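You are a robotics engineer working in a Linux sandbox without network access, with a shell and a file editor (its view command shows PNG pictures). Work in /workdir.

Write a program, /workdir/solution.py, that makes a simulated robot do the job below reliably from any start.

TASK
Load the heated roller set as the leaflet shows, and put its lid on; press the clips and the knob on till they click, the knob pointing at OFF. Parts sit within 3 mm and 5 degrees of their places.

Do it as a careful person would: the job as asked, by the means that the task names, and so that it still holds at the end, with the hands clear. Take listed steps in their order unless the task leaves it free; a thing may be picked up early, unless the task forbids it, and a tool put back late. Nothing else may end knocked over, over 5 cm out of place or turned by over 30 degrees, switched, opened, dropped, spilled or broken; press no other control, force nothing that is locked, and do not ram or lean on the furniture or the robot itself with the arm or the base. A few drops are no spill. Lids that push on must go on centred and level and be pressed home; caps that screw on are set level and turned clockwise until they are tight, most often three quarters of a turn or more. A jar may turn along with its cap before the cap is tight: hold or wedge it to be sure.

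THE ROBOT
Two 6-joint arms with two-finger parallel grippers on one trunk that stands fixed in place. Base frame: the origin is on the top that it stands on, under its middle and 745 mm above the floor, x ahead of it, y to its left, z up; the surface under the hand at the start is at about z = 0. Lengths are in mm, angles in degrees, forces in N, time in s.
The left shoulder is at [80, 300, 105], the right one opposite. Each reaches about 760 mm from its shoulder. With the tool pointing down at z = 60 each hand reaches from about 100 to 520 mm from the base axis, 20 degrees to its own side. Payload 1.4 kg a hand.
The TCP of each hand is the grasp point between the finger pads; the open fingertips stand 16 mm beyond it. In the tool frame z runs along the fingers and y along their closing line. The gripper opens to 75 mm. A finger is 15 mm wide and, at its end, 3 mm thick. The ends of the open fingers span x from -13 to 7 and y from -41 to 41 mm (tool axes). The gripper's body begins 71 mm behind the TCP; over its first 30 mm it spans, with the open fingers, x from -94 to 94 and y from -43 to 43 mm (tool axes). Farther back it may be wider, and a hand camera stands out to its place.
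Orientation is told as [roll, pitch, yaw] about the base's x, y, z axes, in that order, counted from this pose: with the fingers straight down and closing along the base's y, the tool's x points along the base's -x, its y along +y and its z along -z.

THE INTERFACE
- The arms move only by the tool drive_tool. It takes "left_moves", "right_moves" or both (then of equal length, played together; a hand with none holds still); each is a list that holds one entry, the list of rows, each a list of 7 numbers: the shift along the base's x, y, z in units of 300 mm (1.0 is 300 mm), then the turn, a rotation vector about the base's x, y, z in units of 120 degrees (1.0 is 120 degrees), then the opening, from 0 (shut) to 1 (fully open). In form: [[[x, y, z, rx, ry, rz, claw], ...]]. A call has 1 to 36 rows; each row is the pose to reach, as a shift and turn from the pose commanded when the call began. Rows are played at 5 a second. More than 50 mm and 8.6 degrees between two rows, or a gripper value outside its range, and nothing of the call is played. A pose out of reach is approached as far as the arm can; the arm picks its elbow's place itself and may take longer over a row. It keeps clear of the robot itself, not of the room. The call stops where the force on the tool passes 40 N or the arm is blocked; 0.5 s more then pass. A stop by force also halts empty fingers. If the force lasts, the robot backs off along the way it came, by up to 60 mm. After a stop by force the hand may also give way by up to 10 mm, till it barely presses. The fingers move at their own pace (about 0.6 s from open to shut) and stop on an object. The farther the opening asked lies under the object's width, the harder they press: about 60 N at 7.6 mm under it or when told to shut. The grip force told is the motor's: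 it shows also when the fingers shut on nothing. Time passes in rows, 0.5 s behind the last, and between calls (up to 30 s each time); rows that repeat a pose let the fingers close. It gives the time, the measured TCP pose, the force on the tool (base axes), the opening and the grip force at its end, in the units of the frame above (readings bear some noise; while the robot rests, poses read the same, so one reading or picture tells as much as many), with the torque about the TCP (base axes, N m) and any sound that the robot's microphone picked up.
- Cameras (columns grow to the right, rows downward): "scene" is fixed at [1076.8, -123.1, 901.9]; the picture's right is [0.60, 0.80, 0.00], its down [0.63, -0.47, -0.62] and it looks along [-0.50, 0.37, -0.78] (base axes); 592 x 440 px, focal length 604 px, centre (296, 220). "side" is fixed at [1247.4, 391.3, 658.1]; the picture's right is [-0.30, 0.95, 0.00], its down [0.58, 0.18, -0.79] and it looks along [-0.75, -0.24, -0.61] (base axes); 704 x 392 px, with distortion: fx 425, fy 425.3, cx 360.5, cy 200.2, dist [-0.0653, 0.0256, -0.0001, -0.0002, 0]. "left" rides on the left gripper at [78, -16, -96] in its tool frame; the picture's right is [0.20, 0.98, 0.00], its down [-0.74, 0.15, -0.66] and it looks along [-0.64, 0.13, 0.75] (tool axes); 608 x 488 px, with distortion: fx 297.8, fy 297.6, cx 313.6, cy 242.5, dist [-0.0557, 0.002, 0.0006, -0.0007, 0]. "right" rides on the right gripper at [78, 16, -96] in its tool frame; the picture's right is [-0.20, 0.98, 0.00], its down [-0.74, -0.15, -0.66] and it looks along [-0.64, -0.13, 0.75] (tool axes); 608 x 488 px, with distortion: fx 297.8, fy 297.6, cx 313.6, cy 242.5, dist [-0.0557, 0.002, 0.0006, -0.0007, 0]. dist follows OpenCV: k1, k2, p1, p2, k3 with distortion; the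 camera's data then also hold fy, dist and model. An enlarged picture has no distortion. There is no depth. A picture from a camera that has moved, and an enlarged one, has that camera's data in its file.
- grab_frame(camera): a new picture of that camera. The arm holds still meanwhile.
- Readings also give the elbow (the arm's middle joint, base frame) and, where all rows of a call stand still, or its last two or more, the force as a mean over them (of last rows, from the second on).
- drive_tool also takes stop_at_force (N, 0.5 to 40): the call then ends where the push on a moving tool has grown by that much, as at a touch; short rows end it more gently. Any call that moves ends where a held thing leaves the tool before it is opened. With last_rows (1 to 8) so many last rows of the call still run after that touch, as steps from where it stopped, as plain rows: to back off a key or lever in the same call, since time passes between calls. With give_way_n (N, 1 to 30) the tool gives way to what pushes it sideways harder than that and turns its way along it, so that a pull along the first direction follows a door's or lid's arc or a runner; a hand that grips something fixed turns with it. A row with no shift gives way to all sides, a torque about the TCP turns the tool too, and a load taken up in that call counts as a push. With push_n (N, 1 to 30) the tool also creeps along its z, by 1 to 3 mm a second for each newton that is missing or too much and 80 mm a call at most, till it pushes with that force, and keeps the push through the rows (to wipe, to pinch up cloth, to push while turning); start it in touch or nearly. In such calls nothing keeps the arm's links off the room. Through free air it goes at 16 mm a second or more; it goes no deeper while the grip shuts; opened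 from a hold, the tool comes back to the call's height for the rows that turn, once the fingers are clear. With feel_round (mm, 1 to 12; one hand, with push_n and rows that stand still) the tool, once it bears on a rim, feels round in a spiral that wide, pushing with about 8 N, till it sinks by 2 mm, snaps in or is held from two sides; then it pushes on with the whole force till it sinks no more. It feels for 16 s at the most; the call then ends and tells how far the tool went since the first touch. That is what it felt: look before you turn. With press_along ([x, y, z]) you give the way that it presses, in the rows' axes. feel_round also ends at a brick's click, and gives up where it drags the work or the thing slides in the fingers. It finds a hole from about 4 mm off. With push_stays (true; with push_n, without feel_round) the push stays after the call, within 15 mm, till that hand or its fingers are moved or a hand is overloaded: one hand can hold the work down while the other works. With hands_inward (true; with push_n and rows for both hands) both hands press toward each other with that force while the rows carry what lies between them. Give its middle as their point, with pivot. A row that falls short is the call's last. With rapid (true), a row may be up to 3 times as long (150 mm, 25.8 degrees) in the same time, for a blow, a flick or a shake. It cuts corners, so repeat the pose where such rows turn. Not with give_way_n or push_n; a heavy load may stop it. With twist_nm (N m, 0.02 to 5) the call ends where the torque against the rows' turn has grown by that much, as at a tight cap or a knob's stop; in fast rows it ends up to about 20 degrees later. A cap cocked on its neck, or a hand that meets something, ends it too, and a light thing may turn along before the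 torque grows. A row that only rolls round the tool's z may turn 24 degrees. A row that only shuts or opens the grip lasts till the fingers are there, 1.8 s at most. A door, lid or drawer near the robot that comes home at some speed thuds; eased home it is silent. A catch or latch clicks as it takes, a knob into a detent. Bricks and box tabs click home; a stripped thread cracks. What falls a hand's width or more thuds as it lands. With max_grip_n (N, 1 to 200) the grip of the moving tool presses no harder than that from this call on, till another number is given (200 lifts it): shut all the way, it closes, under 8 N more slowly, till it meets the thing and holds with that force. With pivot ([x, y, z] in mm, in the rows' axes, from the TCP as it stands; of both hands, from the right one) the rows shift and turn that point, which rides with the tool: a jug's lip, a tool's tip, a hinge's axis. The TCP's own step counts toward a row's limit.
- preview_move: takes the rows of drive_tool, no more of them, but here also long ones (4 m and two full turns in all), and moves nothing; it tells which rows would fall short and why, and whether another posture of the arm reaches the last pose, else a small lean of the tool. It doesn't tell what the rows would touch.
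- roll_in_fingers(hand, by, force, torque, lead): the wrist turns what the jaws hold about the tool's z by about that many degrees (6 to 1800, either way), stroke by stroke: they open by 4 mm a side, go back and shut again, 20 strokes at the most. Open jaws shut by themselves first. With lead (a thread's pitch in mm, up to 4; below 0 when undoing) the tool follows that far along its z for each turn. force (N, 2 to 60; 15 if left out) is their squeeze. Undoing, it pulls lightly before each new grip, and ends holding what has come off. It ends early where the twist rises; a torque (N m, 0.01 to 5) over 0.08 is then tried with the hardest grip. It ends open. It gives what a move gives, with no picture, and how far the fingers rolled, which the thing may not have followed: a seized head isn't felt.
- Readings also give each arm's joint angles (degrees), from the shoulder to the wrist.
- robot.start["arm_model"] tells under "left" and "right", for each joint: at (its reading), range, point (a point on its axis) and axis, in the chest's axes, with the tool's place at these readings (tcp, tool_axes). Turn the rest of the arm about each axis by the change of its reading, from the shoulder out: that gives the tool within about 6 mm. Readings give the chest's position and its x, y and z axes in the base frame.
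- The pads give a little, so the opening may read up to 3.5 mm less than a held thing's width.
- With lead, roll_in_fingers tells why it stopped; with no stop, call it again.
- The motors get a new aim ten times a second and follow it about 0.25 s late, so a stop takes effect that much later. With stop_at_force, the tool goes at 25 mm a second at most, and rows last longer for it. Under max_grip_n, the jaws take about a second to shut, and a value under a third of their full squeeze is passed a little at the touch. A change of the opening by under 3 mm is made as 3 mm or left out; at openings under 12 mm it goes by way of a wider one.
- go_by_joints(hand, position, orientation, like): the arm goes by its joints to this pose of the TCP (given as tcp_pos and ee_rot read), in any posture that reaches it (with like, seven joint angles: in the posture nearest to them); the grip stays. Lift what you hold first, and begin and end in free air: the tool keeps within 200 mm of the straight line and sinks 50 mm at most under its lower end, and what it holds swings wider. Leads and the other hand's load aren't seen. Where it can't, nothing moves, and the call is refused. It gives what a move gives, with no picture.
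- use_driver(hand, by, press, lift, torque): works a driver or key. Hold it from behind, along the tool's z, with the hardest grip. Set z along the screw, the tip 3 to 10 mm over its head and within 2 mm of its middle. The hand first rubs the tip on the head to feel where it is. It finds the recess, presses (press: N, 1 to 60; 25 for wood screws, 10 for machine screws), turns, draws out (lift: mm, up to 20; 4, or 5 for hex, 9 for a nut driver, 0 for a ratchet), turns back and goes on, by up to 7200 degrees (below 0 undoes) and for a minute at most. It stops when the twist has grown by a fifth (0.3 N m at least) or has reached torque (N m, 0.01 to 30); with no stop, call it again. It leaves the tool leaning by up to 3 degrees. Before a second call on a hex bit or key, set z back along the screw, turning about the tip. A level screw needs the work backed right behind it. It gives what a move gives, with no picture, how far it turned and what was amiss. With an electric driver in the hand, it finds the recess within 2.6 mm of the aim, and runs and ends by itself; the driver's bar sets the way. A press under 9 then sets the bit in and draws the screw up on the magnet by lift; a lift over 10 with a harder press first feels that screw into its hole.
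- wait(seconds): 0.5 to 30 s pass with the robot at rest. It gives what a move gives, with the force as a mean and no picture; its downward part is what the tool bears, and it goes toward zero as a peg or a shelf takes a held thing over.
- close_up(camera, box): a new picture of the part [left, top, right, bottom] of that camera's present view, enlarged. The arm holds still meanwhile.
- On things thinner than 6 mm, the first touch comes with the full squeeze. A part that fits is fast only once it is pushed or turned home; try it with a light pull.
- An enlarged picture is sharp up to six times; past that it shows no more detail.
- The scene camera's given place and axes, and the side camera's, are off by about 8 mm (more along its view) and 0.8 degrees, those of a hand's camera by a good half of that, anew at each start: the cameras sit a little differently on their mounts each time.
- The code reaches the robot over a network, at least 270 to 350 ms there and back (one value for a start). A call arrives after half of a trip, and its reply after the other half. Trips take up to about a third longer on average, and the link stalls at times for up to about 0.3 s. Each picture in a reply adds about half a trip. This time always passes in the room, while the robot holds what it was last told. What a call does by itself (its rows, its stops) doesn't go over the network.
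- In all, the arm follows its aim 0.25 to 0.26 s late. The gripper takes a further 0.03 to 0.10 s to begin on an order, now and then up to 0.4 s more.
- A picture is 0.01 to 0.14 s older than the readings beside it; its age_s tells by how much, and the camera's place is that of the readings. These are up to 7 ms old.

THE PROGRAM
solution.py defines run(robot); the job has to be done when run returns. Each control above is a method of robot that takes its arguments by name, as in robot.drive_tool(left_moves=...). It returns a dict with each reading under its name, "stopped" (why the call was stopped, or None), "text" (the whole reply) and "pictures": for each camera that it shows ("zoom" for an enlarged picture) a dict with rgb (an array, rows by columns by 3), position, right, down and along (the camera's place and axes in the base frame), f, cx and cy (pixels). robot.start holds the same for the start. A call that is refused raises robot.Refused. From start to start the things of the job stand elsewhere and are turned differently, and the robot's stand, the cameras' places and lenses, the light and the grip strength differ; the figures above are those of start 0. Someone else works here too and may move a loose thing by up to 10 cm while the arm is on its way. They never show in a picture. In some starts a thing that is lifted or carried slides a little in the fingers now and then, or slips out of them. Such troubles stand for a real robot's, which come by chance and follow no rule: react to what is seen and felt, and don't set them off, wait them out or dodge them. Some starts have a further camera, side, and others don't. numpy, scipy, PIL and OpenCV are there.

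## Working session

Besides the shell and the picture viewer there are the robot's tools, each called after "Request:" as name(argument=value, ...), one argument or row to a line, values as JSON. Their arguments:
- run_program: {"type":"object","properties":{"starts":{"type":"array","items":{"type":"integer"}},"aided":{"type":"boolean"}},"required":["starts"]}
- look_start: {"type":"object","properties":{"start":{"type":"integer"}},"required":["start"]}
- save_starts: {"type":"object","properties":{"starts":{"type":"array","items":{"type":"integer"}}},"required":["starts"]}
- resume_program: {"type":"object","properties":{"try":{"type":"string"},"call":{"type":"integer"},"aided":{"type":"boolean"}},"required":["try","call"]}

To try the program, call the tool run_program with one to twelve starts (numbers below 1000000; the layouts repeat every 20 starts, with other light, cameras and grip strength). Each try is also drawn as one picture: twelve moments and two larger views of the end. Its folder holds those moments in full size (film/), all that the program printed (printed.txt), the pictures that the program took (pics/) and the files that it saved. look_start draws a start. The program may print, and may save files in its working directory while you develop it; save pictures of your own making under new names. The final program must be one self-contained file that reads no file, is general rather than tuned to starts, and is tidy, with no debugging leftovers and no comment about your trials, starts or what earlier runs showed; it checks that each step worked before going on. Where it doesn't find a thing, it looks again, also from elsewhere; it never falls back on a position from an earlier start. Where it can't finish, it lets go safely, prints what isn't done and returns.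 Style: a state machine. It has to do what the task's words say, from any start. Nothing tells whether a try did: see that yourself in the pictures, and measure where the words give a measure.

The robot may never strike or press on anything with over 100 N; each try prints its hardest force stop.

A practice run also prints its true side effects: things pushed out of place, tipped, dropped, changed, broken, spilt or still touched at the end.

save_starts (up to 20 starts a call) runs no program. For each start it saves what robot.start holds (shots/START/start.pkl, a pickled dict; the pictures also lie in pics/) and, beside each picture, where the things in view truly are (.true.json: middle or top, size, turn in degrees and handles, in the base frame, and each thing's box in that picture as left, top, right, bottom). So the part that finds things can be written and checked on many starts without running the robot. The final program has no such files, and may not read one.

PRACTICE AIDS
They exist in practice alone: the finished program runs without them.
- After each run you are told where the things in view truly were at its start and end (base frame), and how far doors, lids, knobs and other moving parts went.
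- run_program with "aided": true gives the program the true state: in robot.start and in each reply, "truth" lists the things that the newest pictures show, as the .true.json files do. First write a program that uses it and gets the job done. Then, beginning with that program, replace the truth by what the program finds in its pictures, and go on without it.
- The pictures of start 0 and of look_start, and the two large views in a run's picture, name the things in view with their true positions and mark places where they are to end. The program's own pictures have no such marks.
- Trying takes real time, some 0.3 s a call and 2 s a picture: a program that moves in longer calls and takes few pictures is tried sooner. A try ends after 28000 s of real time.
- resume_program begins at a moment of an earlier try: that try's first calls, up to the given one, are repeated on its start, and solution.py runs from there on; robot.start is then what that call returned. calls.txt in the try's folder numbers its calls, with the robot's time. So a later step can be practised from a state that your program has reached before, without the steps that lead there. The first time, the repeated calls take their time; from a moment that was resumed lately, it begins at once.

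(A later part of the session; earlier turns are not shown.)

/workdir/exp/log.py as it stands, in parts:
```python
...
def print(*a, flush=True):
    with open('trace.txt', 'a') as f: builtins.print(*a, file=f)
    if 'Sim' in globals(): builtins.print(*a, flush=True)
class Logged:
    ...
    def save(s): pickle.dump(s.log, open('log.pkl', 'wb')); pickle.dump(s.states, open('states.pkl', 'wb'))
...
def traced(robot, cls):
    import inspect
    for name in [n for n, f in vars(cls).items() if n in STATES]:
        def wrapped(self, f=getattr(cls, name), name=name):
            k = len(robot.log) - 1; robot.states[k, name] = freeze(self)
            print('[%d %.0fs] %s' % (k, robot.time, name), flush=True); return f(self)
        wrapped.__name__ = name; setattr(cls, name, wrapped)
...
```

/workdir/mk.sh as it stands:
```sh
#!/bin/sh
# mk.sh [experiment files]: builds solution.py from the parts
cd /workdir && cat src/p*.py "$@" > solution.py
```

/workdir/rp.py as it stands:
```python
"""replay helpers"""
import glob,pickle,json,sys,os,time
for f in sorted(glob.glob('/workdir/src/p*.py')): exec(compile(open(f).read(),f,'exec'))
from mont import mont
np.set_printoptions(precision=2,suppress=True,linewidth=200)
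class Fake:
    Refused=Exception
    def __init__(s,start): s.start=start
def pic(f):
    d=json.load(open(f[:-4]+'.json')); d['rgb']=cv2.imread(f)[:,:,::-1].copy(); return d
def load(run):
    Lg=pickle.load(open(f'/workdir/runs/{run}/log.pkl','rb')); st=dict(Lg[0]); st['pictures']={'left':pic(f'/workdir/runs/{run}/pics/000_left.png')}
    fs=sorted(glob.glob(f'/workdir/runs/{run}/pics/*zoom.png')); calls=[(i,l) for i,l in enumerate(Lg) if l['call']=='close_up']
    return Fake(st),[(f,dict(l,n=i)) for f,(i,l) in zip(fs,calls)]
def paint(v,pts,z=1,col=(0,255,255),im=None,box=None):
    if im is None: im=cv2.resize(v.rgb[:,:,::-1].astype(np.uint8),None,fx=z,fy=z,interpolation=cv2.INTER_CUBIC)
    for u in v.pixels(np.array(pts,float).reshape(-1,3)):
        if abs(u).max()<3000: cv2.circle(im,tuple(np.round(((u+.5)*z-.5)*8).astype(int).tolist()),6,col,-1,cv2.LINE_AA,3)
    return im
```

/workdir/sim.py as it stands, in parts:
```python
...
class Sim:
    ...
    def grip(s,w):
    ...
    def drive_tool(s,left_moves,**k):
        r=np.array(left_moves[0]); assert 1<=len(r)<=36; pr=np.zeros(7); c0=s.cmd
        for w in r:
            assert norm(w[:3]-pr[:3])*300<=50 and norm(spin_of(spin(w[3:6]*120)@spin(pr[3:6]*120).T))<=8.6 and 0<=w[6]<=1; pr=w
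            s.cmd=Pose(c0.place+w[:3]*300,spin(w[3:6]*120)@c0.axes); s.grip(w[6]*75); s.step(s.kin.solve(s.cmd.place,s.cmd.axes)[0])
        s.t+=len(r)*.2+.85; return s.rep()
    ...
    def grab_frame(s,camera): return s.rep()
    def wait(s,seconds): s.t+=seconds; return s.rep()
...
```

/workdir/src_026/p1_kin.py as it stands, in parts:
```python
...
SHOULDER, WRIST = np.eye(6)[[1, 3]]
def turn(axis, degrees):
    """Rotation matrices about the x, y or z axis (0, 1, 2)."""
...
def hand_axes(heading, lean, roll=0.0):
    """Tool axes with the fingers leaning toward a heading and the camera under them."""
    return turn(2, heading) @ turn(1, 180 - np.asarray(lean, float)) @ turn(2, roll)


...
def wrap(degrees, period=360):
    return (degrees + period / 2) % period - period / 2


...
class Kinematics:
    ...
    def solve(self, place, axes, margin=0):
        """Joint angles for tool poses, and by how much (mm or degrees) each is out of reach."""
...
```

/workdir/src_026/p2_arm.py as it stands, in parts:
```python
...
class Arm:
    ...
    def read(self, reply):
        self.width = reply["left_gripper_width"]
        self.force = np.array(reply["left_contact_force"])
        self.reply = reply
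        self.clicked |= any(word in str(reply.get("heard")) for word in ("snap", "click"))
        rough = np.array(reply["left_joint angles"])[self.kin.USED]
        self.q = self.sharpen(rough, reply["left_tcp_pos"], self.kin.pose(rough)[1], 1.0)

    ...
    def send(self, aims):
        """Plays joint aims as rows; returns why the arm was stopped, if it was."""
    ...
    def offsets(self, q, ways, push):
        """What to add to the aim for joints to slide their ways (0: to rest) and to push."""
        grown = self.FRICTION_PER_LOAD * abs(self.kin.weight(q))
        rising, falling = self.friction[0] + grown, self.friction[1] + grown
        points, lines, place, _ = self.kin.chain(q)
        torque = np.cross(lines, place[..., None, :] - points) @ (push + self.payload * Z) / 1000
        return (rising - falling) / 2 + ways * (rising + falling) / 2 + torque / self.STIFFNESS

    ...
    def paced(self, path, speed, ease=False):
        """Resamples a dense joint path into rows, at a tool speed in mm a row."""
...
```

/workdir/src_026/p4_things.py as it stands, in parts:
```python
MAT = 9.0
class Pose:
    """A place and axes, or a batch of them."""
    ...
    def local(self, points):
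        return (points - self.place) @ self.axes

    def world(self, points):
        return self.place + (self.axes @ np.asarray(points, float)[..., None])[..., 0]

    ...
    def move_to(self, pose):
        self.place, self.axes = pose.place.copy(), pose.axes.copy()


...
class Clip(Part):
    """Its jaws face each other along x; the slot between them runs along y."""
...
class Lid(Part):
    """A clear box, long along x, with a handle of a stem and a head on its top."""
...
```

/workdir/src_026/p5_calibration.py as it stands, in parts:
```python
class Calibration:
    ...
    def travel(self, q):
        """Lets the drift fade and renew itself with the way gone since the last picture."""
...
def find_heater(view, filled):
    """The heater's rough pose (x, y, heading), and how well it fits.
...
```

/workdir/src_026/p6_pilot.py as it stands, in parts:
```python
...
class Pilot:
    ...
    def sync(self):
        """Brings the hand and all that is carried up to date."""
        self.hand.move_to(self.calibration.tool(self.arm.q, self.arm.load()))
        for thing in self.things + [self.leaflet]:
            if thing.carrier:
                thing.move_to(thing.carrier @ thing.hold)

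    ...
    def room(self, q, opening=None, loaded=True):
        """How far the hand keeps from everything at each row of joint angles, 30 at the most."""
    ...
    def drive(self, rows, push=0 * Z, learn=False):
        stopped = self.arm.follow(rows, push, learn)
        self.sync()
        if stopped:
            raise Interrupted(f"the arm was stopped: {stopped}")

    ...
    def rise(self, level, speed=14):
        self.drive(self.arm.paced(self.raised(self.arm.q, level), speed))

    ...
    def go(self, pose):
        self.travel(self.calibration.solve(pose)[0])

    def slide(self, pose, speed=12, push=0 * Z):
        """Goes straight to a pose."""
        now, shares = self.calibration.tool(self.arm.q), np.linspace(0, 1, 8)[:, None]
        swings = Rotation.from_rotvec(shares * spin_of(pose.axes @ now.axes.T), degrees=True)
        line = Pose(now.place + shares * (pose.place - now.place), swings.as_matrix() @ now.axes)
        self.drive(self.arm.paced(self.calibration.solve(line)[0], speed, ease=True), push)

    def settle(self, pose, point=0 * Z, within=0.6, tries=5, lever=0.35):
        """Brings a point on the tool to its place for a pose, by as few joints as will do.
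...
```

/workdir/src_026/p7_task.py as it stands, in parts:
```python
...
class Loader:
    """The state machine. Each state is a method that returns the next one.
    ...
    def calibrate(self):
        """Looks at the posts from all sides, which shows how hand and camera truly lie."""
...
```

```bash
cd /workdir && cat > exp/e20.py <<'EOF'


def say(*a): builtins.print(*a); print(*a) if 'Sim' not in globals() else None
def e20(ld):
    P, arm, hand = ld.pilot, ld.arm, ld.hand; R = P.robot; lid = Lid(); P.things.append(lid)
    for i in range(4):
        c = Clip(); c.move_to(ld.heater @ Pose([-60 + 60 * i, 145, MAT])); P.things.append(c)
    def where(note):
        if 'Sim' in globals(): lid.move_to(ld.heater @ Pose([275, 40, MAT], turn(2, 90))); return
        T = R.grab_frame(camera='scene')['truth']; h = [t for t in T if 'heater' in t['name']][0]; l = [t for t in T if 'lid' in t['name']][0]
        p = ld.heater.place + np.array(l['centre']) - h['centre']; lid.move_to(Pose([*p[:2], MAT], turn(2, wrap(l['yaw'] - 90, 180) + 90)))
        say(note, '#%d' % (len(R.log) - 1), l['centre'], l['yaw'], l['tilt'], 'heater', h['centre'][:2])
    def spot(x, y, z): return lid.world([y, -x, z - MAT])
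    def show(note, tip): say('   ', note, 'tip in lid', lid.local(hand.world(tip))[[1, 0, 2]] * [-1, 1, 1] + [0, 0, MAT], 'F', arm.force, 'lag', arm.aim - arm.q, 'w', arm.width)
    def at(point, axes, tip): return Pose(point - axes @ tip, axes)
    def tried(name, f):
        try: f()
        except Interrupted as e: say(name, 'interrupted', e)
        try:
            arm.payload = 0; P.grip(max(arm.opening, arm.width + 8) if arm.width > 5 else 0); P.rise(110)
        except Interrupted as e: say(name, 'interrupted after', e)
        where(name)
    def drag(N, w, lean, roll, way):
        tip = np.array([0 if w else 5, w / 2, 16]); arm.opening = w
        pose = at(spot(-66, 88, 81), hand_axes(-2, lean, roll), tip); q, short = P.calibration.solve(pose); say('   q', q, short, P.room(q[None], w))
        P.go(pose + 20 * Z); P.settle(pose + 12 * Z, tip, 2, 2); P.slide(pose, 5); P.drive([arm.q], -N * Z); show('pressed', tip)
        start = hand + 0; way = np.array(way); push = -N * Z + .8 * N * way
        for k in (1, 2):
            P.slide(start + 9 * k * way, 3, push); show('dragged', tip)
        P.drive([arm.q])
    def side(way):
        tip = np.array([5, 0, 16]); arm.opening = 0
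        pose = at(spot(-45, 107, 68), hand_axes(-14, 70, -90), tip); q, short = P.calibration.solve(pose + 12 * Y); say('   q', q, short, P.room(q[None], 0))
        P.go(pose + 14 * Y + 40 * Z); P.slide(pose + 12 * Y); P.settle(pose + 10 * Y, tip, 2, 2); P.slide(pose + -2 * Y, 3); show('touch', tip); where('  side touch')
        start = hand + 0
        for k in (1, 2):
            P.slide(start + 12 * k * np.array(way), 3); show('pushed', tip); where('  side %d' % k)
        P.slide(hand + 12 * Y)
    def pinch():
        arm.opening = 40; tip = np.array([0, 0, 16]); axes = hand_axes(-3, 48, 90)
        pose = at(spot(-81 + 8, 80, 81 - 8), axes, tip); q, short = P.calibration.solve(pose); say('   q', q, short, P.room(q[None], 40))
        P.go(pose + -25 * axes[:, 2]); P.slide(pose, 5); P.settle(pose, tip, 2, 2); show('before', tip)
        arm.opening = 0; arm.read(R.drive_tool(left_moves=[[[0] * 7] * 6], max_grip_n=8)); P.sync(); show('shut', tip); where('  shut')
        P.slide(hand + -15 * X, 3); show('pulled', tip); arm.read(R.drive_tool(left_moves=[[[0] * 6 + [.6]]], max_grip_n=200)); arm.opening = 45
    where('start')
    tried('pad drag 4', lambda: drag(4, 56, 60, 90, [-.5, .86, 0]))
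    tried('pad drag 9', lambda: drag(9, 56, 60, 90, [-.5, .86, 0]))
    tried('tip drag 9', lambda: drag(9, 0, 62, 40, [-.5, .86, 0]))
    tried('pinch', pinch)
    tried('side', lambda: side([-.87, -.5, 0]))
    # control of the stretched arm in free air
    P.travel(np.array([0, 52, 45, 0, 90, 0.])); base = np.array([0, 68, 23, 0, 90, 0.])
    def z(): return round(arm.reply['left_tcp_pos'][2], 1)
    def raw(rows): arm.send(np.array(rows)); return '%.1f(%.1f)' % (z(), arm.q[2])
    kz = lambda q: arm.kin.pose(q)[0][2]
    P.drive(arm.paced(np.array([arm.q, base]), 10)); say('base z %.1f' % kz(base), 'same', [raw([arm.aim] * 2) for _ in range(4)], 'wait', [R.wait(seconds=1)['left_joint angles'][3] for _ in range(3)])
    def step(a, b, n, keep):
        way = np.sign(b - a); off = arm.offsets(b, way, 0 * Z); rows = list(np.linspace(a, b, n + 1) + off) + [b + off] * 2 + ([] if keep else [b + arm.offsets(b, 0 * way, 0 * Z)])
        arm.send(np.array(rows)); return '%.0f(%.0f)' % (z() - kz(b), arm.q[2])
    for name, d, n in (('J2 4', -4 * SHOULDER, 6), ('wrist 3', -3 * WRIST, 3), ('radial', np.array([0, -9, 18, -9, 0, 0]), 6)):
        for keep in (0, 1):
            out = []
            for _ in range(4): a = step(base, base + d, n, keep); out.append(a + '>' + step(base + d, base, n, keep))
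            say(name, 'keep' * keep, *out)
def run(robot):
    try:
        robot = Logged(robot); traced(robot, Loader); ld = Loader(robot); ld.find_heater(); ld.calibrate(); e20(ld)
    except Exception: builtins.print(traceback.format_exc()[-900:])
    finally: robot.save()
EOF
timeout 500 python3 sim.py 11 exp/log.py exp/e20.py 2>&1 | grep -v "look #" | cut -c1-170 | tail -60
```

```text
   SIM touch heater [552. 132.   0.] -3.0 call 28
   SIM touch heater [552. 132.   0.] -7.7 call 28
   SIM touch heater [552. 132.   0.] -7.9 call 29
    pressed tip in lid [-66.4  87.9  80.2] F [-0.5 -0.2 -0.3] lag [ 0.  -0.3 -0.2  0.1 -0.   0.1] w 56.0
   SIM touch heater [552. 132.   0.] -9.7 call 30
    dragged tip in lid [-72.5  95.8  76.7] F [-0.5 -0.2 -0.3] lag [ 0.  -0.3 -0.5 -0.1 -0.   0.1] w 56.0
   SIM touch heater [552. 132.   0.] -9.1 call 31
    dragged tip in lid [-76.4 103.5  79.1] F [-0.5 -0.2 -0.3] lag [ 0.  -0.3 -0.2 -0.1 -0.1 -0. ] w 56.0
   SIM touch heater [552. 132.   0.] -7.6 call 32
   SIM touch heater [552. 132.   0.] -7.6 call 33
   SIM touch heater [552. 132.   0.] -7.6 call 34
   q [  7.4  60.   41.2  16.2  95.1 -36.2] 0.0 [-6.8]
   SIM touch lid [828.2 162.4   9. ] -2.6 call 37
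   SIM touch lid [828.2 162.4   9. ] -4.2 call 37
   SIM touch lid [828.2 162.4   9. ] -2.8 call 38
    pressed tip in lid [-66.7  88.4  80. ] F [-0.5 -0.2 -0.3] lag [ 0.  -0.3 -0.2  0.1 -0.   0.1] w 0.0
   SIM touch lid [828.2 162.4   9. ] -3.9 call 39
   SIM touch lid [828.2 162.4   9. ] -6.5 call 39
    dragged tip in lid [-72.4  96.   76.5] F [-0.5 -0.2 -0.3] lag [-0.  -0.4 -0.3 -0.1 -0.   0. ] w 0.0
   SIM touch lid [828.2 162.4   9. ] -7.2 call 40
    dragged tip in lid [-77.  103.5  79.3] F [-0.5 -0.2 -0.3] lag [-0.  -0.3 -0.2 -0.2 -0.1 -0. ] w 0.0
   SIM touch lid [828.2 162.4   9. ] -3.3 call 41
   SIM touch lid [828.2 162.4   9. ] -3.3 call 42
   SIM touch lid [828.2 162.4   9. ] -3.4 call 43
   q [  9.2  68.7  21.9  40.9  94.9 -84.6] 0.7234069232932825 [2.5]
    before tip in lid [-74.1  80.1  72.9] F [-0.5 -0.2 -0.3] lag [ 0.  -0.2 -0.2 -0.1 -0.   0. ] w 40.0
   SIM grasp lid [275.  40.   9.] side 73.1 lean 48 heading -3
    shut tip in lid [-74.1  80.1  72.9] F [-0.5 -0.2 -0.3] lag [ 0.  -0.2 -0.2 -0.1 -0.   0. ] w 25.0
    pulled tip in lid [-89.5  79.4  74.4] F [-0.5 -0.2 -0.3] lag [ 0.  -0.1 -0.1 -0.1  0.  -0.1] w 25.0
   SIM released lid off [ 94.5 -12.1 -94.8] tilt 0.2 yaw 90.0 t 106
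   SIM touch lid [763.8 164.5   9. ] -25.8 call 48
   SIM touch lid [763.8 164.5   9. ] -28.7 call 49
   SIM touch lid [763.8 164.5   9. ] -30.2 call 50
   q [-7.2 66.  47.4 -2.8 70.5 83.6] 5.684341886080802e-14 [16.1]
   SIM touch lid [763.8 164.5   9. ] -2.7 call 54
    touch tip in lid [-45.4 104.5  67. ] F [-0.5 -0.2 -0.3] lag [-0.  -0.3 -0.2 -0.   0.1 -0.1] w 0.0
   SIM touch lid [763.8 164.5   9. ] -3.0 call 55
   SIM touch lid [763.8 164.5   9. ] -4.2 call 55
   SIM touch lid [763.8 164.5   9. ] -5.9 call 55
   SIM touch lid [763.8 164.5   9. ] -7.6 call 55
   SIM touch lid [763.8 164.5   9. ] -9.2 call 55
    pushed tip in lid [-55.3  97.8  68.6] F [-0.5 -0.2 -0.3] lag [ 0.  -0.3 -0.   0.1  0.1 -0. ] w 0.0
   SIM touch lid [763.8 164.5   9. ] -7.3 call 56
   SIM touch lid [763.8 164.5   9. ] -8.8 call 56
   SIM touch lid [763.8 164.5   9. ] -10.0 call 56
   SIM touch lid [763.8 164.5   9. ] -12.2 call 56
   SIM touch lid [763.8 164.5   9. ] -13.4 call 56
   SIM touch lid [763.8 164.5   9. ] -15.0 call 56
    pushed tip in lid [-65.9  91.6  67.2] F [-0.5 -0.2 -0.3] lag [ 0.  -0.3 -0.2  0.1  0.1 -0. ] w 0.0
   SIM touch lid [763.8 164.5   9. ] -15.7 call 57
   SIM touch lid [763.8 164.5   9. ] -3.7 call 58
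   SIM touch lid [763.8 164.5   9. ] -3.6 call 59
base z 211.3 same ['215.2(22.7)', '215.2(22.7)', '215.2(22.7)', '215.2(22.7)'] wait [22.7, 22.7, 22.7]
J2 4  4(23)>3(23) 3(23)>4(23) 5(23)>3(23) 3(23)>1(23)
J2 4 keep 3(23)>4(23) 3(23)>0(23) 3(23)>3(23) 2(23)>2(23)
wrist 3  1(23)>2(23) 2(23)>2(23) 2(23)>1(23) 1(23)>1(23)
wrist 3 keep 1(23)>2(23) 1(23)>1(23) 1(23)>2(23) 0(23)>2(23)
radial  -1(41)>-1(23) 1(41)>-1(23) 0(41)>-1(23) -0(41)>0(23)
radial keep 1(41)>0(23) -2(41)>1(23) -1(41)>2(23) -1(41)>2(23)
sim time 277 pics 8 calls 117 cpu 4
```

```bash
cd /workdir && sed -i 's/tip = np.array(\[0 if w else 5, w \/ 2, 16\])/tip = np.array([0 if w else 5, np.sign(roll) * w \/ 2, 16])/; s/drag(4, 56, 60, 90/drag(4, 52, 59, -90/; s/drag(9, 56, 60, 90/drag(9, 52, 59, -90/; s/hand_axes(-3, 48, 90)/hand_axes(-3, 50, -90)/; s/spot(-66, 88, 81)/spot(-68, 90, 81)/' exp/e20.py && timeout 500 python3 sim.py 11 exp/log.py exp/e20.py 2>&1 | grep -v "look #\|touch lid" | cut -c1-120 | head -30
```

```text
[0 0s] find_heater
[4 7s] calibrate
   q [-0.6 52.5 65.7  2.3 88.2 89.8] 5.684341886080802e-14 [-0.1]
    pressed tip in lid [-69.   89.7  78.3] F [-0.5 -0.2 -0.3] lag [ 0.  -0.3 -0.2  0.1 -0.   0. ] w 52.0
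    dragged tip in lid [-74.1  97.4  78.3] F [-0.5 -0.2 -0.3] lag [ 0.  -0.2 -0.1 -0.2  0.  -0.1] w 52.0
    dragged tip in lid [-79.2 104.8  77. ] F [-0.5 -0.2 -0.3] lag [-0.  -0.2 -0.3 -0.1 -0.1 -0.1] w 52.0
   SIM touch clip [677.  272.7   9. ] -1.3 call 24
   SIM touch clip [677.  272.7   9. ] -4.7 call 25
   SIM touch clip [677.  272.7   9. ] -5.9 call 26
   q [-0.6 52.5 65.7  2.3 88.2 89.8] 5.684341886080802e-14 [-0.1]
    pressed tip in lid [-69.3  90.   77.3] F [-0.5 -0.2 -0.3] lag [ 0.  -0.3 -0.2  0.1  0.   0. ] w 52.0
    dragged tip in lid [-74.5  97.6  76.2] F [-0.5 -0.2 -0.3] lag [ 0.  -0.3 -0.2 -0.   0.  -0. ] w 52.0
    dragged tip in lid [-79.3 105.6  75.8] F [-0.5 -0.2 -0.3] lag [ 0.  -0.3 -0.3 -0.1 -0.  -0.1] w 52.0
   SIM touch clip [677.  272.7   9. ] -2.2 call 33
   SIM touch clip [677.  272.7   9. ] -5.5 call 34
   SIM touch clip [677.  272.7   9. ] -5.4 call 35
   q [  7.2  59.   43.   15.3  95.  -36.3] 5.684341886080802e-14 [-6.8]
    pressed tip in lid [-68.2  90.   80.5] F [-0.5 -0.2 -0.3] lag [ 0.  -0.3 -0.2  0.   0.   0. ] w 0.0
    dragged tip in lid [-73.2  98.2  80.8] F [-0.5 -0.2 -0.3] lag [ 0.  -0.2 -0.3 -0.  -0.1 -0. ] w 0.0
    dragged tip in lid [-78.1 105.5  79.7] F [-0.5 -0.2 -0.3] lag [ 0.  -0.2 -0.3 -0.  -0.  -0. ] w 0.0
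   q [ 0.3 61.9 36.9 30.6 88.3 89.4] 5.684341886080802e-14 [19.1]
    before tip in lid [-73.3  79.7  72.7] F [-0.5 -0.2 -0.3] lag [ 0.  -0.3 -0.2  0.   0.1 -0.1] w 40.0
   SIM grasp lid [275.  40.   9.] side -71.6 lean 50 heading -3
    shut tip in lid [-73.3  79.7  72.7] F [-0.5 -0.2 -0.3] lag [ 0.  -0.3 -0.2  0.   0.1 -0.1] w 25.0
    pulled tip in lid [-88.7  79.4  72.2] F [-0.5 -0.2 -0.3] lag [ 0.  -0.3 -0.2 -0.  -0.   0. ] w 25.0
   SIM released lid off [ 97.3 -11.5 -97.5] tilt 0.1 yaw 90.0 t 116
   q [-7.2 66.  47.4 -2.8 70.5 83.6] 5.684341886080802e-14 [16.1]
    touch tip in lid [-45.6 104.8  67.2] F [-0.5 -0.2 -0.3] lag [ 0.  -0.3 -0.2 -0.2  0.1  0.1] w 0.0
    pushed tip in lid [-56.2  98.3  66. ] F [-0.5 -0.2 -0.3] lag [ 0.  -0.3 -0.2 -0.1  0.1 -0. ] w 0.0
    pushed tip in lid [-66.7  91.9  65.7] F [-0.5 -0.2 -0.3] lag [ 0.  -0.3 -0.2 -0.1  0.1  0. ] w 0.0
```

```bash
cd /workdir && sed -i 's/drag(4, 52, 59/drag(4, 44, 60/; s/drag(9, 52, 59/drag(9, 44, 60/; s/spot(-68, 90, 81)/spot(-66, 82, 81)/; s/\[-.5, .86, 0\]/[-.62, .78, 0]/g' exp/e20.py && timeout 500 python3 sim.py 11 exp/log.py exp/e20.py 2>&1 | grep -v "look #\|touch lid" | cut -c1-120 | head -12; ./mk.sh exp/log.py exp/e20.py
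```

```text
[0 0s] find_heater
[4 7s] calibrate
   q [ 0.3 53.  64.8  1.6 88.9 90.3] 0.0 [-0.1]
    pressed tip in lid [-66.8  82.5  78.6] F [-0.5 -0.2 -0.3] lag [ 0.  -0.3 -0.2  0.1 -0.  -0. ] w 44.0
    dragged tip in lid [-72.9  89.7  78. ] F [-0.5 -0.2 -0.3] lag [ 0.  -0.2 -0.2 -0.1 -0.   0. ] w 44.0
    dragged tip in lid [-78.8  96.3  78.7] F [-0.5 -0.2 -0.3] lag [ 0.  -0.2 -0.3  0.1 -0.  -0.1] w 44.0
   q [ 0.3 53.  64.8  1.6 88.9 90.3] 0.0 [-0.1]
    pressed tip in lid [-67.3  81.8  78. ] F [-0.5 -0.2 -0.3] lag [ 0.  -0.3 -0.2  0.1 -0.  -0. ] w 44.0
    dragged tip in lid [-73.4  88.9  76.9] F [-0.5 -0.2 -0.3] lag [-0.  -0.3 -0.3  0.  -0.1 -0. ] w 44.0
    dragged tip in lid [-79.8  96.6  76.1] F [-0.5 -0.2 -0.3] lag [ 0.1 -0.2 -0.3 -0.2 -0.  -0. ] w 44.0
   SIM touch clip [677.  272.7   9. ] -1.2 call 35
   q [  8.   60.3  40.6  16.5  95.7 -35.9] 0.0 [-6.8]
```

Request:
run_program(
  starts=[51,45,34],
  aided=true,
)

```text
start 51: the program ran to its end; ended at 291 s after 127 calls; force stops 0; side effects: none; picture: runs/027_start51/film.png
truly, at the start (base frame, mm): roller heater middle [552.0, 132.0, 53.0], turned 178.0 degrees; large roller middle [351.0, 277.0, 40.0], turned 178.0 degrees; large roller middle [283.0, 213.0, 40.0], turned 178.0 degrees; large roller middle [215.0, 149.0, 40.0], turned 178.0 degrees; roller lid middle [828.0, 164.0, 57.0], turned -92.0 degrees; large roller middle [345.0, 79.0, 40.0], turned 178.0 degrees; medium roller middle [285.0, 279.0, 40.0], turned 178.0 degrees; medium roller middle [217.0, 215.0, 40.0], turned 178.0 degrees; medium roller middle [347.0, 145.0, 40.0], turned 178.0 degrees; medium roller middle [279.0, 81.0, 40.0], turned 178.0 degrees; small roller middle [219.0, 280.0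, 40.0], turned 178.0 degrees; small roller middle [349.0, 211.0, 40.0], turned 178.0 degrees; small roller middle [281.0, 147.0, 40.0], turned 178.0 degrees; small roller middle [213.0, 83.0, 40.0], turned 178.0 degrees; roller clip middle [676.0, 273.0, 27.0], turned -177.0 degrees; roller clip middle [616.0, 275.0, 27.0], turned 170.0 degrees
truly, at the end (base frame, mm): roller heater middle [552.0, 132.0, 53.0], turned 178.0 degrees; large roller middle [351.0, 277.0, 40.0], turned 178.0 degrees; large roller middle [283.0, 213.0, 40.0], turned 178.0 degrees; large roller middle [215.0, 149.0, 40.0], turned 178.0 degrees; roller lid middle [832.0, 162.0, 57.0], turned -92.0 degrees; large roller middle [345.0, 79.0, 40.0], turned 178.0 degrees; medium roller middle [285.0, 279.0, 40.0], turned 178.0 degrees; medium roller middle [217.0, 215.0, 40.0], turned 178.0 degrees; medium roller middle [347.0, 145.0, 40.0], turned 178.0 degrees; medium roller middle [279.0, 81.0, 40.0], turned 178.0 degrees; small roller middle [219.0, 280.0, 40.0], turned 178.0 degrees; small roller middle [349.0, 211.0, 40.0], turned 178.0 degrees; small roller middle [281.0, 147.0, 40.0], turned 178.0 degrees; small roller middle [213.0, 83.0, 40.0], turned 178.0 degrees; roller clip middle [676.0, 273.0, 27.0], turned -177.0 degrees; roller clip middle [616.0, 275.0, 27.0], turned 170.0 degrees
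8 0.2 2.2] lag [-0.1  1.6  0.7  3.3  0.6 -0.7] w 44.2
    dragged tip in lid [-71.9  88.4  80. ] F [-0.9 -1.7  3.3] lag [-1.   1.5  1.2  5.6  2.4 -0.6] w 44.2
    dragged tip in lid [-76.3  94.8  79.9] F [ 1.8 -1.6  3.2] lag [-0.9  1.1  1.8  5.5  2.8 -0.9] w 44.2
pad drag 4 #29 [827.0, 166.0, 57.0] -91.0 0 heater [552.0, 132.0]
   q [ 0.2 55.9 62.2  4.1 87.9 86.8] 0.0 [0.2]
pad drag 9 interrupted the arm was stopped: stopped in row 7 (left hand): the arm was blocked (hand on something outside); the commanded pose is now the measured one
pad drag 9 #36 [827.0, 166.0, 57.0] -91.0 0 heater [552.0, 132.0]
   q [  7.8  64.7  35.1  20.5  94.6 -39.5] 0.0 [-6.6]
tip drag 9 interrupted the arm was stopped: stopped in row 7 (left hand): the arm was blocked (hand on something outside); the commanded pose is now the measured one
tip drag 9 #46 [827.0, 166.0, 57.0] -91.0 0 heater [552.0, 132.0]
   q [ 0.2 67.3 29.2 35.7 87.4 86. ] 5.684341886080802e-14 [18.6]
    before tip in lid [-71.5  79.9  76.7] F [1.1 0.2 0.3] lag [-0.  -0.6  1.  -0.5 -0.   0.1] w 40.1
    shut tip in lid [-71.   79.   80.7] F [ 0.5  0.1 -0.3] lag [-0.  -0.5  1.4 -0.6  0.2 -0. ] w 1.0
  shut #52 [832.0, 166.0, 57.0] -93.0 0 heater [552.0, 132.0]
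    pulled tip in lid [-92.7  75.8  79. ] F [ 4.5 -0.5 -0.2] lag [ 0.  -0.5 -0.1  0.1  0.1  0. ] w 1.0
pinch #57 [832.0, 166.0, 57.0] -93.0 0 heater [552.0, 132.0]
   q [-7.3 74.5 33.1  5.9 69.5 80.1] 0.0 [15.5]
    touch tip in lid [-47.3 107.7  60.8] F [ 9.5  1.3 -1.2] lag [ 0.2  0.1 -1.3 -0.3  0.1 -0. ] w 0.0
  side touch #62 [832.0, 166.0, 57.0] -93.0 0 heater [552.0, 132.0]
    pushed tip in lid [-56.2 107.7  56.8] F [ 6.   1.  -0.7] lag [ 0.2 -0.4 -0.2  0.1 -0.7 -0.1] w 0.0
  side 1 #64 [832.0, 165.0, 57.0] -93.0 0 heater [552.0, 132.0]
    pushed tip in lid [-66.1 103.8  59.3] F [ 3.   0.4 -0.4] lag [ 0.4 -0.5  0.5 -0.5 -0.3  0.1] w 0.0
  side 2 #66 [832.0, 162.0, 57.0] -92.0 0 heater [552.0, 132.0]
side #70 [832.0, 162.0, 57.0] -92.0 0 heater [552.0, 132.0]
base z 211.5 same ['230.9(19.4)', '230.6(19.4)', '230.5(19.4)', '230.2(19.4)'] wait [19.5, 19.5, 19.5]
J2 4  -1(21)>-5(25) -3(23)>-8(27) -5(24)>36(17) -5(24)>-15(27)
J2 4 keep 1(21)>-15(25) 5(22)>-11(22) 1(23)>-18(23) -4(24)>-14(25)
wrist 3  -2(24)>0(21) -12(24)>-5(24) -3(25)>-7(23) -7(23)>-1(25)
wrist 3 keep -6(22)>-6(23) -4(25)>-5(24) -6(23)>-4(22) -4(21)>-4(21)
radial  -17(43)>3(24) -7(40)>-6(25) -2(41)>26(19) -28(43)>7(24)
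radial keep -11(42)>7(22) -15(42)>4(19) -24(43)>3(21) -20(44)>6(20)

start 45: the program ran to its end; ended at 282 s after 126 calls; force stops 0; side effects: none; picture: runs/027_start45/film.png
truly, at the start (base frame, mm): roller heater middle [544.0, 125.0, 53.0], turned 179.0 degrees; large roller middle [341.0, 268.0, 40.0], turned 179.0 degrees; large roller middle [274.0, 203.0, 40.0], turned 179.0 degrees; large roller middle [208.0, 138.0, 40.0], turned 179.0 degrees; roller lid middle [820.0, 162.0, 57.0], turned -91.0 degrees; large roller middle [339.0, 70.0, 40.0], turned 179.0 degrees; medium roller middle [275.0, 269.0, 40.0], turned 179.0 degrees; medium roller middle [208.0, 204.0, 40.0], turned 179.0 degrees; medium roller middle [339.0, 136.0, 40.0], turned 179.0 degrees; medium roller middle [273.0, 71.0, 40.0], turned 179.0 degrees; small roller middle [209.0, 270.0, 40.0], turned 179.0 degrees; small roller middle [340.0, 202.0, 40.0], turned 179.0 degrees; small roller middle [274.0, 137.0, 40.0], turned 179.0 degrees; small roller middle [207.0, 72.0, 40.0], turned 179.0 degrees; roller clip middle [666.0, 269.0, 27.0], turned -176.0 degrees; roller clip middle [606.0, 269.0, 27.0], turned 171.0 degrees
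truly, at the end (base frame, mm): roller heater middle [544.0, 125.0, 53.0], turned 179.0 degrees; large roller middle [341.0, 268.0, 40.0], turned 179.0 degrees; large roller middle [274.0, 203.0, 40.0], turned 179.0 degrees; large roller middle [208.0, 138.0, 40.0], turned 179.0 degrees; roller lid middle [825.0, 162.0, 57.0], turned -92.0 degrees; large roller middle [339.0, 70.0, 40.0], turned 179.0 degrees; medium roller middle [275.0, 269.0, 40.0], turned 179.0 degrees; medium roller middle [208.0, 204.0, 40.0], turned 179.0 degrees; medium roller middle [339.0, 136.0, 40.0], turned 179.0 degrees; medium roller middle [273.0, 71.0, 40.0], turned 179.0 degrees; small roller middle [209.0, 270.0, 40.0], turned 179.0 degrees; small roller middle [340.0, 202.0, 40.0], turned 179.0 degrees; small roller middle [274.0, 137.0, 40.0], turned 179.0 degrees; small roller middle [207.0, 72.0, 40.0], turned 179.0 degrees; roller clip middle [666.0, 269.0, 27.0], turned -176.0 degrees; roller clip middle [606.0, 269.0, 27.0], turned 171.0 degrees
 lag [ 0.   1.7  0.8  4.6  0.4 -0.7] w 44.2
    dragged tip in lid [-71.8  91.5  82.6] F [ 0.1 -1.4  3.4] lag [-0.8  1.7  1.   5.9  2.3 -0.8] w 44.3
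    dragged tip in lid [-77.4  98.3  82.6] F [ 2.9 -0.6  4.5] lag [-0.8  1.7  1.   5.9  2.3 -0.8] w 44.3
pad drag 4 #29 [819.0, 163.0, 57.0] -91.0 0 heater [544.0, 125.0]
   q [-0.2 51.4 70.7 -2.2 87.6 93.6] 5.684341886080802e-14 [-0.]
pad drag 9 interrupted the arm was stopped: stopped in row 7 (left hand): the arm was blocked (hand on something outside); the commanded pose is now the measured one
pad drag 9 #37 [819.0, 163.0, 57.0] -90.0 0 heater [544.0, 125.0]
   q [  7.8  56.3  51.2  10.5  94.6 -32.5] 0.0 [-6.8]
tip drag 9 interrupted the arm was stopped: stopped in row 7 (left hand): the arm was blocked (hand on something outside); the commanded pose is now the measured one
tip drag 9 #46 [819.0, 163.0, 57.0] -90.0 0 heater [544.0, 125.0]
   q [-0.1 57.6 48.  24.3 87.1 92.7] 5.684341886080802e-14 [18.3]
    before tip in lid [-73.2  78.8  74.5] F [-0.9 -0.6 -1.1] lag [-0.   0.1 -0.9  0.6  0.1 -0.1] w 40.0
    shut tip in lid [-72.   76.2  85.2] F [-3.2  0.1 -1.2] lag [-0.   0.6 -0.3  0.5  0.8 -0.1] w 0.0
  shut #52 [825.0, 163.0, 57.0] -93.0 0 heater [544.0, 125.0]
    pulled tip in lid [-95.9  70.8  83.5] F [ 6.7 -0.5  0.1] lag [-0.  -0.7  0.3 -0.3 -0.1 -0. ] w 0.0
pinch #57 [825.0, 163.0, 57.0] -93.0 0 heater [544.0, 125.0]
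   q [-7.9 67.1 48.  -3.8 69.  86.8] 0.0 [15.5]
    touch tip in lid [-45.6 108.4  64.9] F [-1.9  0.7 -0.9] lag [ 0.2 -0.3 -0.6 -0.1 -0.3  0.2] w 0.0
  side touch #61 [825.0, 163.0, 57.0] -93.0 0 heater [544.0, 125.0]
    pushed tip in lid [-55.  106.2  62.1] F [ 3.  -0.4 -1.3] lag [ 0.2 -0.5 -0.2  0.1 -0.4  0.2] w 0.0
  side 1 #63 [825.0, 163.0, 57.0] -93.0 0 heater [544.0, 125.0]
    pushed tip in lid [-64.3 105.4  59.4] F [ 7.5  1.6 -0.8] lag [ 0.4 -0.7 -0.2  0.  -1.2  0.2] w 0.0
  side 2 #65 [825.0, 162.0, 57.0] -92.0 0 heater [544.0, 125.0]
side #69 [825.0, 162.0, 57.0] -92.0 0 heater [544.0, 125.0]
base z 211.4 same ['205.7(20.6)', '205.7(20.6)', '205.7(20.6)', '205.7(20.6)'] wait [20.7, 20.7, 20.7]
J2 4  2(23)>-9(25) 8(24)>12(19) -0(23)>-7(24) 6(28)>-6(24)
J2 4 keep 2(23)>6(24) 9(25)>-3(23) 9(24)>-7(23) 4(25)>-8(24)
wrist 3  -13(24)>-1(22) -1(22)>-8(24) -6(24)>-16(26) -10(24)>-12(24)
wrist 3 keep -14(25)>-15(25) 2(21)>2(22) 9(21)>2(22) 3(22)>-11(24)
radial  -3(42)>19(21) -3(41)>21(21) -4(42)>2(24) -3(41)>31(18)
radial keep -1(41)>-1(25) 0(41)>-2(23) 1(40)>-2(22) -2(41)>-1(24)

start 34: the program ran to its end; ended at 296 s after 129 calls; force stops 0; side effects: none; picture: runs/027_start34/film.png
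truly, at the start (base frame, mm): roller heater middle [550.0, 142.0, 53.0], turned 180.0 degrees; large roller middle [345.0, 282.0, 40.0], turned -180.0 degrees; large roller middle [279.0, 216.0, 40.0], turned 180.0 degrees; large roller middle [213.0, 150.0, 40.0], turned 180.0 degrees; roller lid middle [825.0, 182.0, 57.0], turned -90.0 degrees; large roller middle [345.0, 84.0, 40.0], turned 180.0 degrees; medium roller middle [279.0, 282.0, 40.0], turned -180.0 degrees; medium roller middle [213.0, 216.0, 40.0], turned 180.0 degrees; medium roller middle [345.0, 150.0, 40.0], turned 180.0 degrees; medium roller middle [279.0, 84.0, 40.0], turned 180.0 degrees; small roller middle [213.0, 282.0, 40.0], turned -180.0 degrees; small roller middle [345.0, 216.0, 40.0], turned 180.0 degrees; small roller middle [279.0, 150.0, 40.0], turned 180.0 degrees; small roller middle [213.0, 84.0, 40.0], turned 180.0 degrees; roller clip middle [670.0, 287.0, 27.0], turned -175.0 degrees; roller clip middle [610.0, 287.0, 27.0], turned 172.0 degrees
truly, at the end (base frame, mm): roller heater middle [550.0, 142.0, 53.0], turned 180.0 degrees; large roller middle [345.0, 282.0, 40.0], turned -180.0 degrees; large roller middle [279.0, 216.0, 40.0], turned 180.0 degrees; large roller middle [213.0, 150.0, 40.0], turned 180.0 degrees; roller lid middle [827.0, 180.0, 57.0], turned -91.0 degrees; large roller middle [345.0, 84.0, 40.0], turned 180.0 degrees; medium roller middle [279.0, 282.0, 40.0], turned -180.0 degrees; medium roller middle [213.0, 216.0, 40.0], turned 180.0 degrees; medium roller middle [345.0, 150.0, 40.0], turned 180.0 degrees; medium roller middle [279.0, 84.0, 40.0], turned 180.0 degrees; small roller middle [213.0, 282.0, 40.0], turned -180.0 degrees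; small roller middle [345.0, 216.0, 40.0], turned 180.0 degrees; small roller middle [279.0, 150.0, 40.0], turned 180.0 degrees; small roller middle [213.0, 84.0, 40.0], turned 180.0 degrees; roller clip middle [670.0, 287.0, 27.0], turned -175.0 degrees; roller clip middle [610.0, 287.0, 27.0], turned 172.0 degrees
 F [ 3.2 -0.9  1.7] lag [-0.9  1.5  1.3  5.7  2.8 -0.5] w 44.4
    dragged tip in lid [-79.4  96.   79. ] F [ 4.  -1.1  3.1] lag [-1.   1.5  1.3  5.3  2.6 -0.9] w 44.0
pad drag 4 #30 [824.0, 184.0, 57.0] -90.0 0 heater [550.0, 142.0]
   q [-2.5 54.8 63.9  3.6 84.7 90.4] 5.684341886080802e-14 [0.2]
    pressed tip in lid [-67.4  81.4  79.7] F [-8.9 -0.2  7.2] lag [-0.   4.   2.2  8.5  1.6 -1.7] w 44.4
pad drag 9 interrupted the arm was stopped: stopped in row 8 (left hand): the arm was blocked (hand on something outside); the commanded pose is now the measured one
pad drag 9 #38 [823.0, 184.0, 57.0] -90.0 0 heater [550.0, 142.0]
   q [  5.3  60.7  42.5  17.1  91.5 -35.8] 0.0 [-6.6]
tip drag 9 interrupted the arm was stopped: stopped in row 7 (left hand): the arm was blocked (hand on something outside); the commanded pose is now the measured one
tip drag 9 #47 [823.0, 184.0, 57.0] -90.0 0 heater [550.0, 142.0]
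   q [-2.3 64.5 34.5 33.4 84.4 89.2] 0.0 [18.2]
    before tip in lid [-73.6  79.8  72. ] F [ 0.3 -0.7  0. ] lag [-0.  -0.1 -0.8  0.1  0.  -0. ] w 40.0
    shut tip in lid [-72.8  78.   79.3] F [-3.2  0.2 -1.2] lag [-0.   0.4 -0.7  0.4  0.4 -0.1] w 0.0
  shut #54 [828.0, 184.0, 57.0] -92.0 0 heater [550.0, 142.0]
    pulled tip in lid [-94.   75.2  81.3] F [ 4.4 -0.3 -0.6] lag [ 0.1 -0.5  0.1  0.2  0.4 -0.1] w 0.0
pinch #59 [828.0, 184.0, 57.0] -92.0 0 heater [550.0, 142.0]
   q [-9.8 74.  33.9  6.  66.3 84. ] 0.0 [16.1]
    touch tip in lid [-43.6 111.8  65.7] F [-4.6 -0.6  0. ] lag [ 0.2 -0.6  0.1 -0.  -0.7  0.1] w 0.0
  side touch #64 [828.0, 184.0, 57.0] -92.0 0 heater [550.0, 142.0]
    pushed tip in lid [-51.9 110.8  63.1] F [ 5.5  0.9 -0.9] lag [ 0.2 -0.7 -0.   0.4 -0.6 -0.1] w 0.0
  side 1 #66 [828.0, 184.0, 57.0] -92.0 0 heater [550.0, 142.0]
    pushed tip in lid [-62.  105.5  65.5] F [-0.8  0.4 -1.6] lag [ 0.3 -0.8  0.5  0.1 -0.1  0. ] w 0.0
  side 2 #68 [827.0, 180.0, 57.0] -91.0 0 heater [550.0, 142.0]
side #72 [827.0, 180.0, 57.0] -91.0 0 heater [550.0, 142.0]
base z 211.5 same ['209.0(21.8)', '208.9(21.9)', '208.8(21.9)', '208.7(21.9)'] wait [22.0, 22.0, 22.0]
J2 4  0(24)>38(16) -25(22)>9(21) 2(19)>-4(23) 3(20)>-4(24)
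J2 4 keep -4(25)>-2(24) -2(22)>-8(24) -7(23)>4(21) -1(24)>-2(23)
wrist 3  -3(27)>-5(23) 2(25)>-3(22) -3(23)>13(18) -2(22)>11(20)
wrist 3 keep 5(22)>-7(25) 7(22)>3(24) 2(24)>5(24) 4(22)>2(24)
radial  -17(42)>7(18) -14(41)>5(22) -20(41)>18(18) -24(42)>2(19)
radial keep -24(43)>9(21) -24(43)>9(20) -20(44)>6(22) -38(45)>10(18)
```

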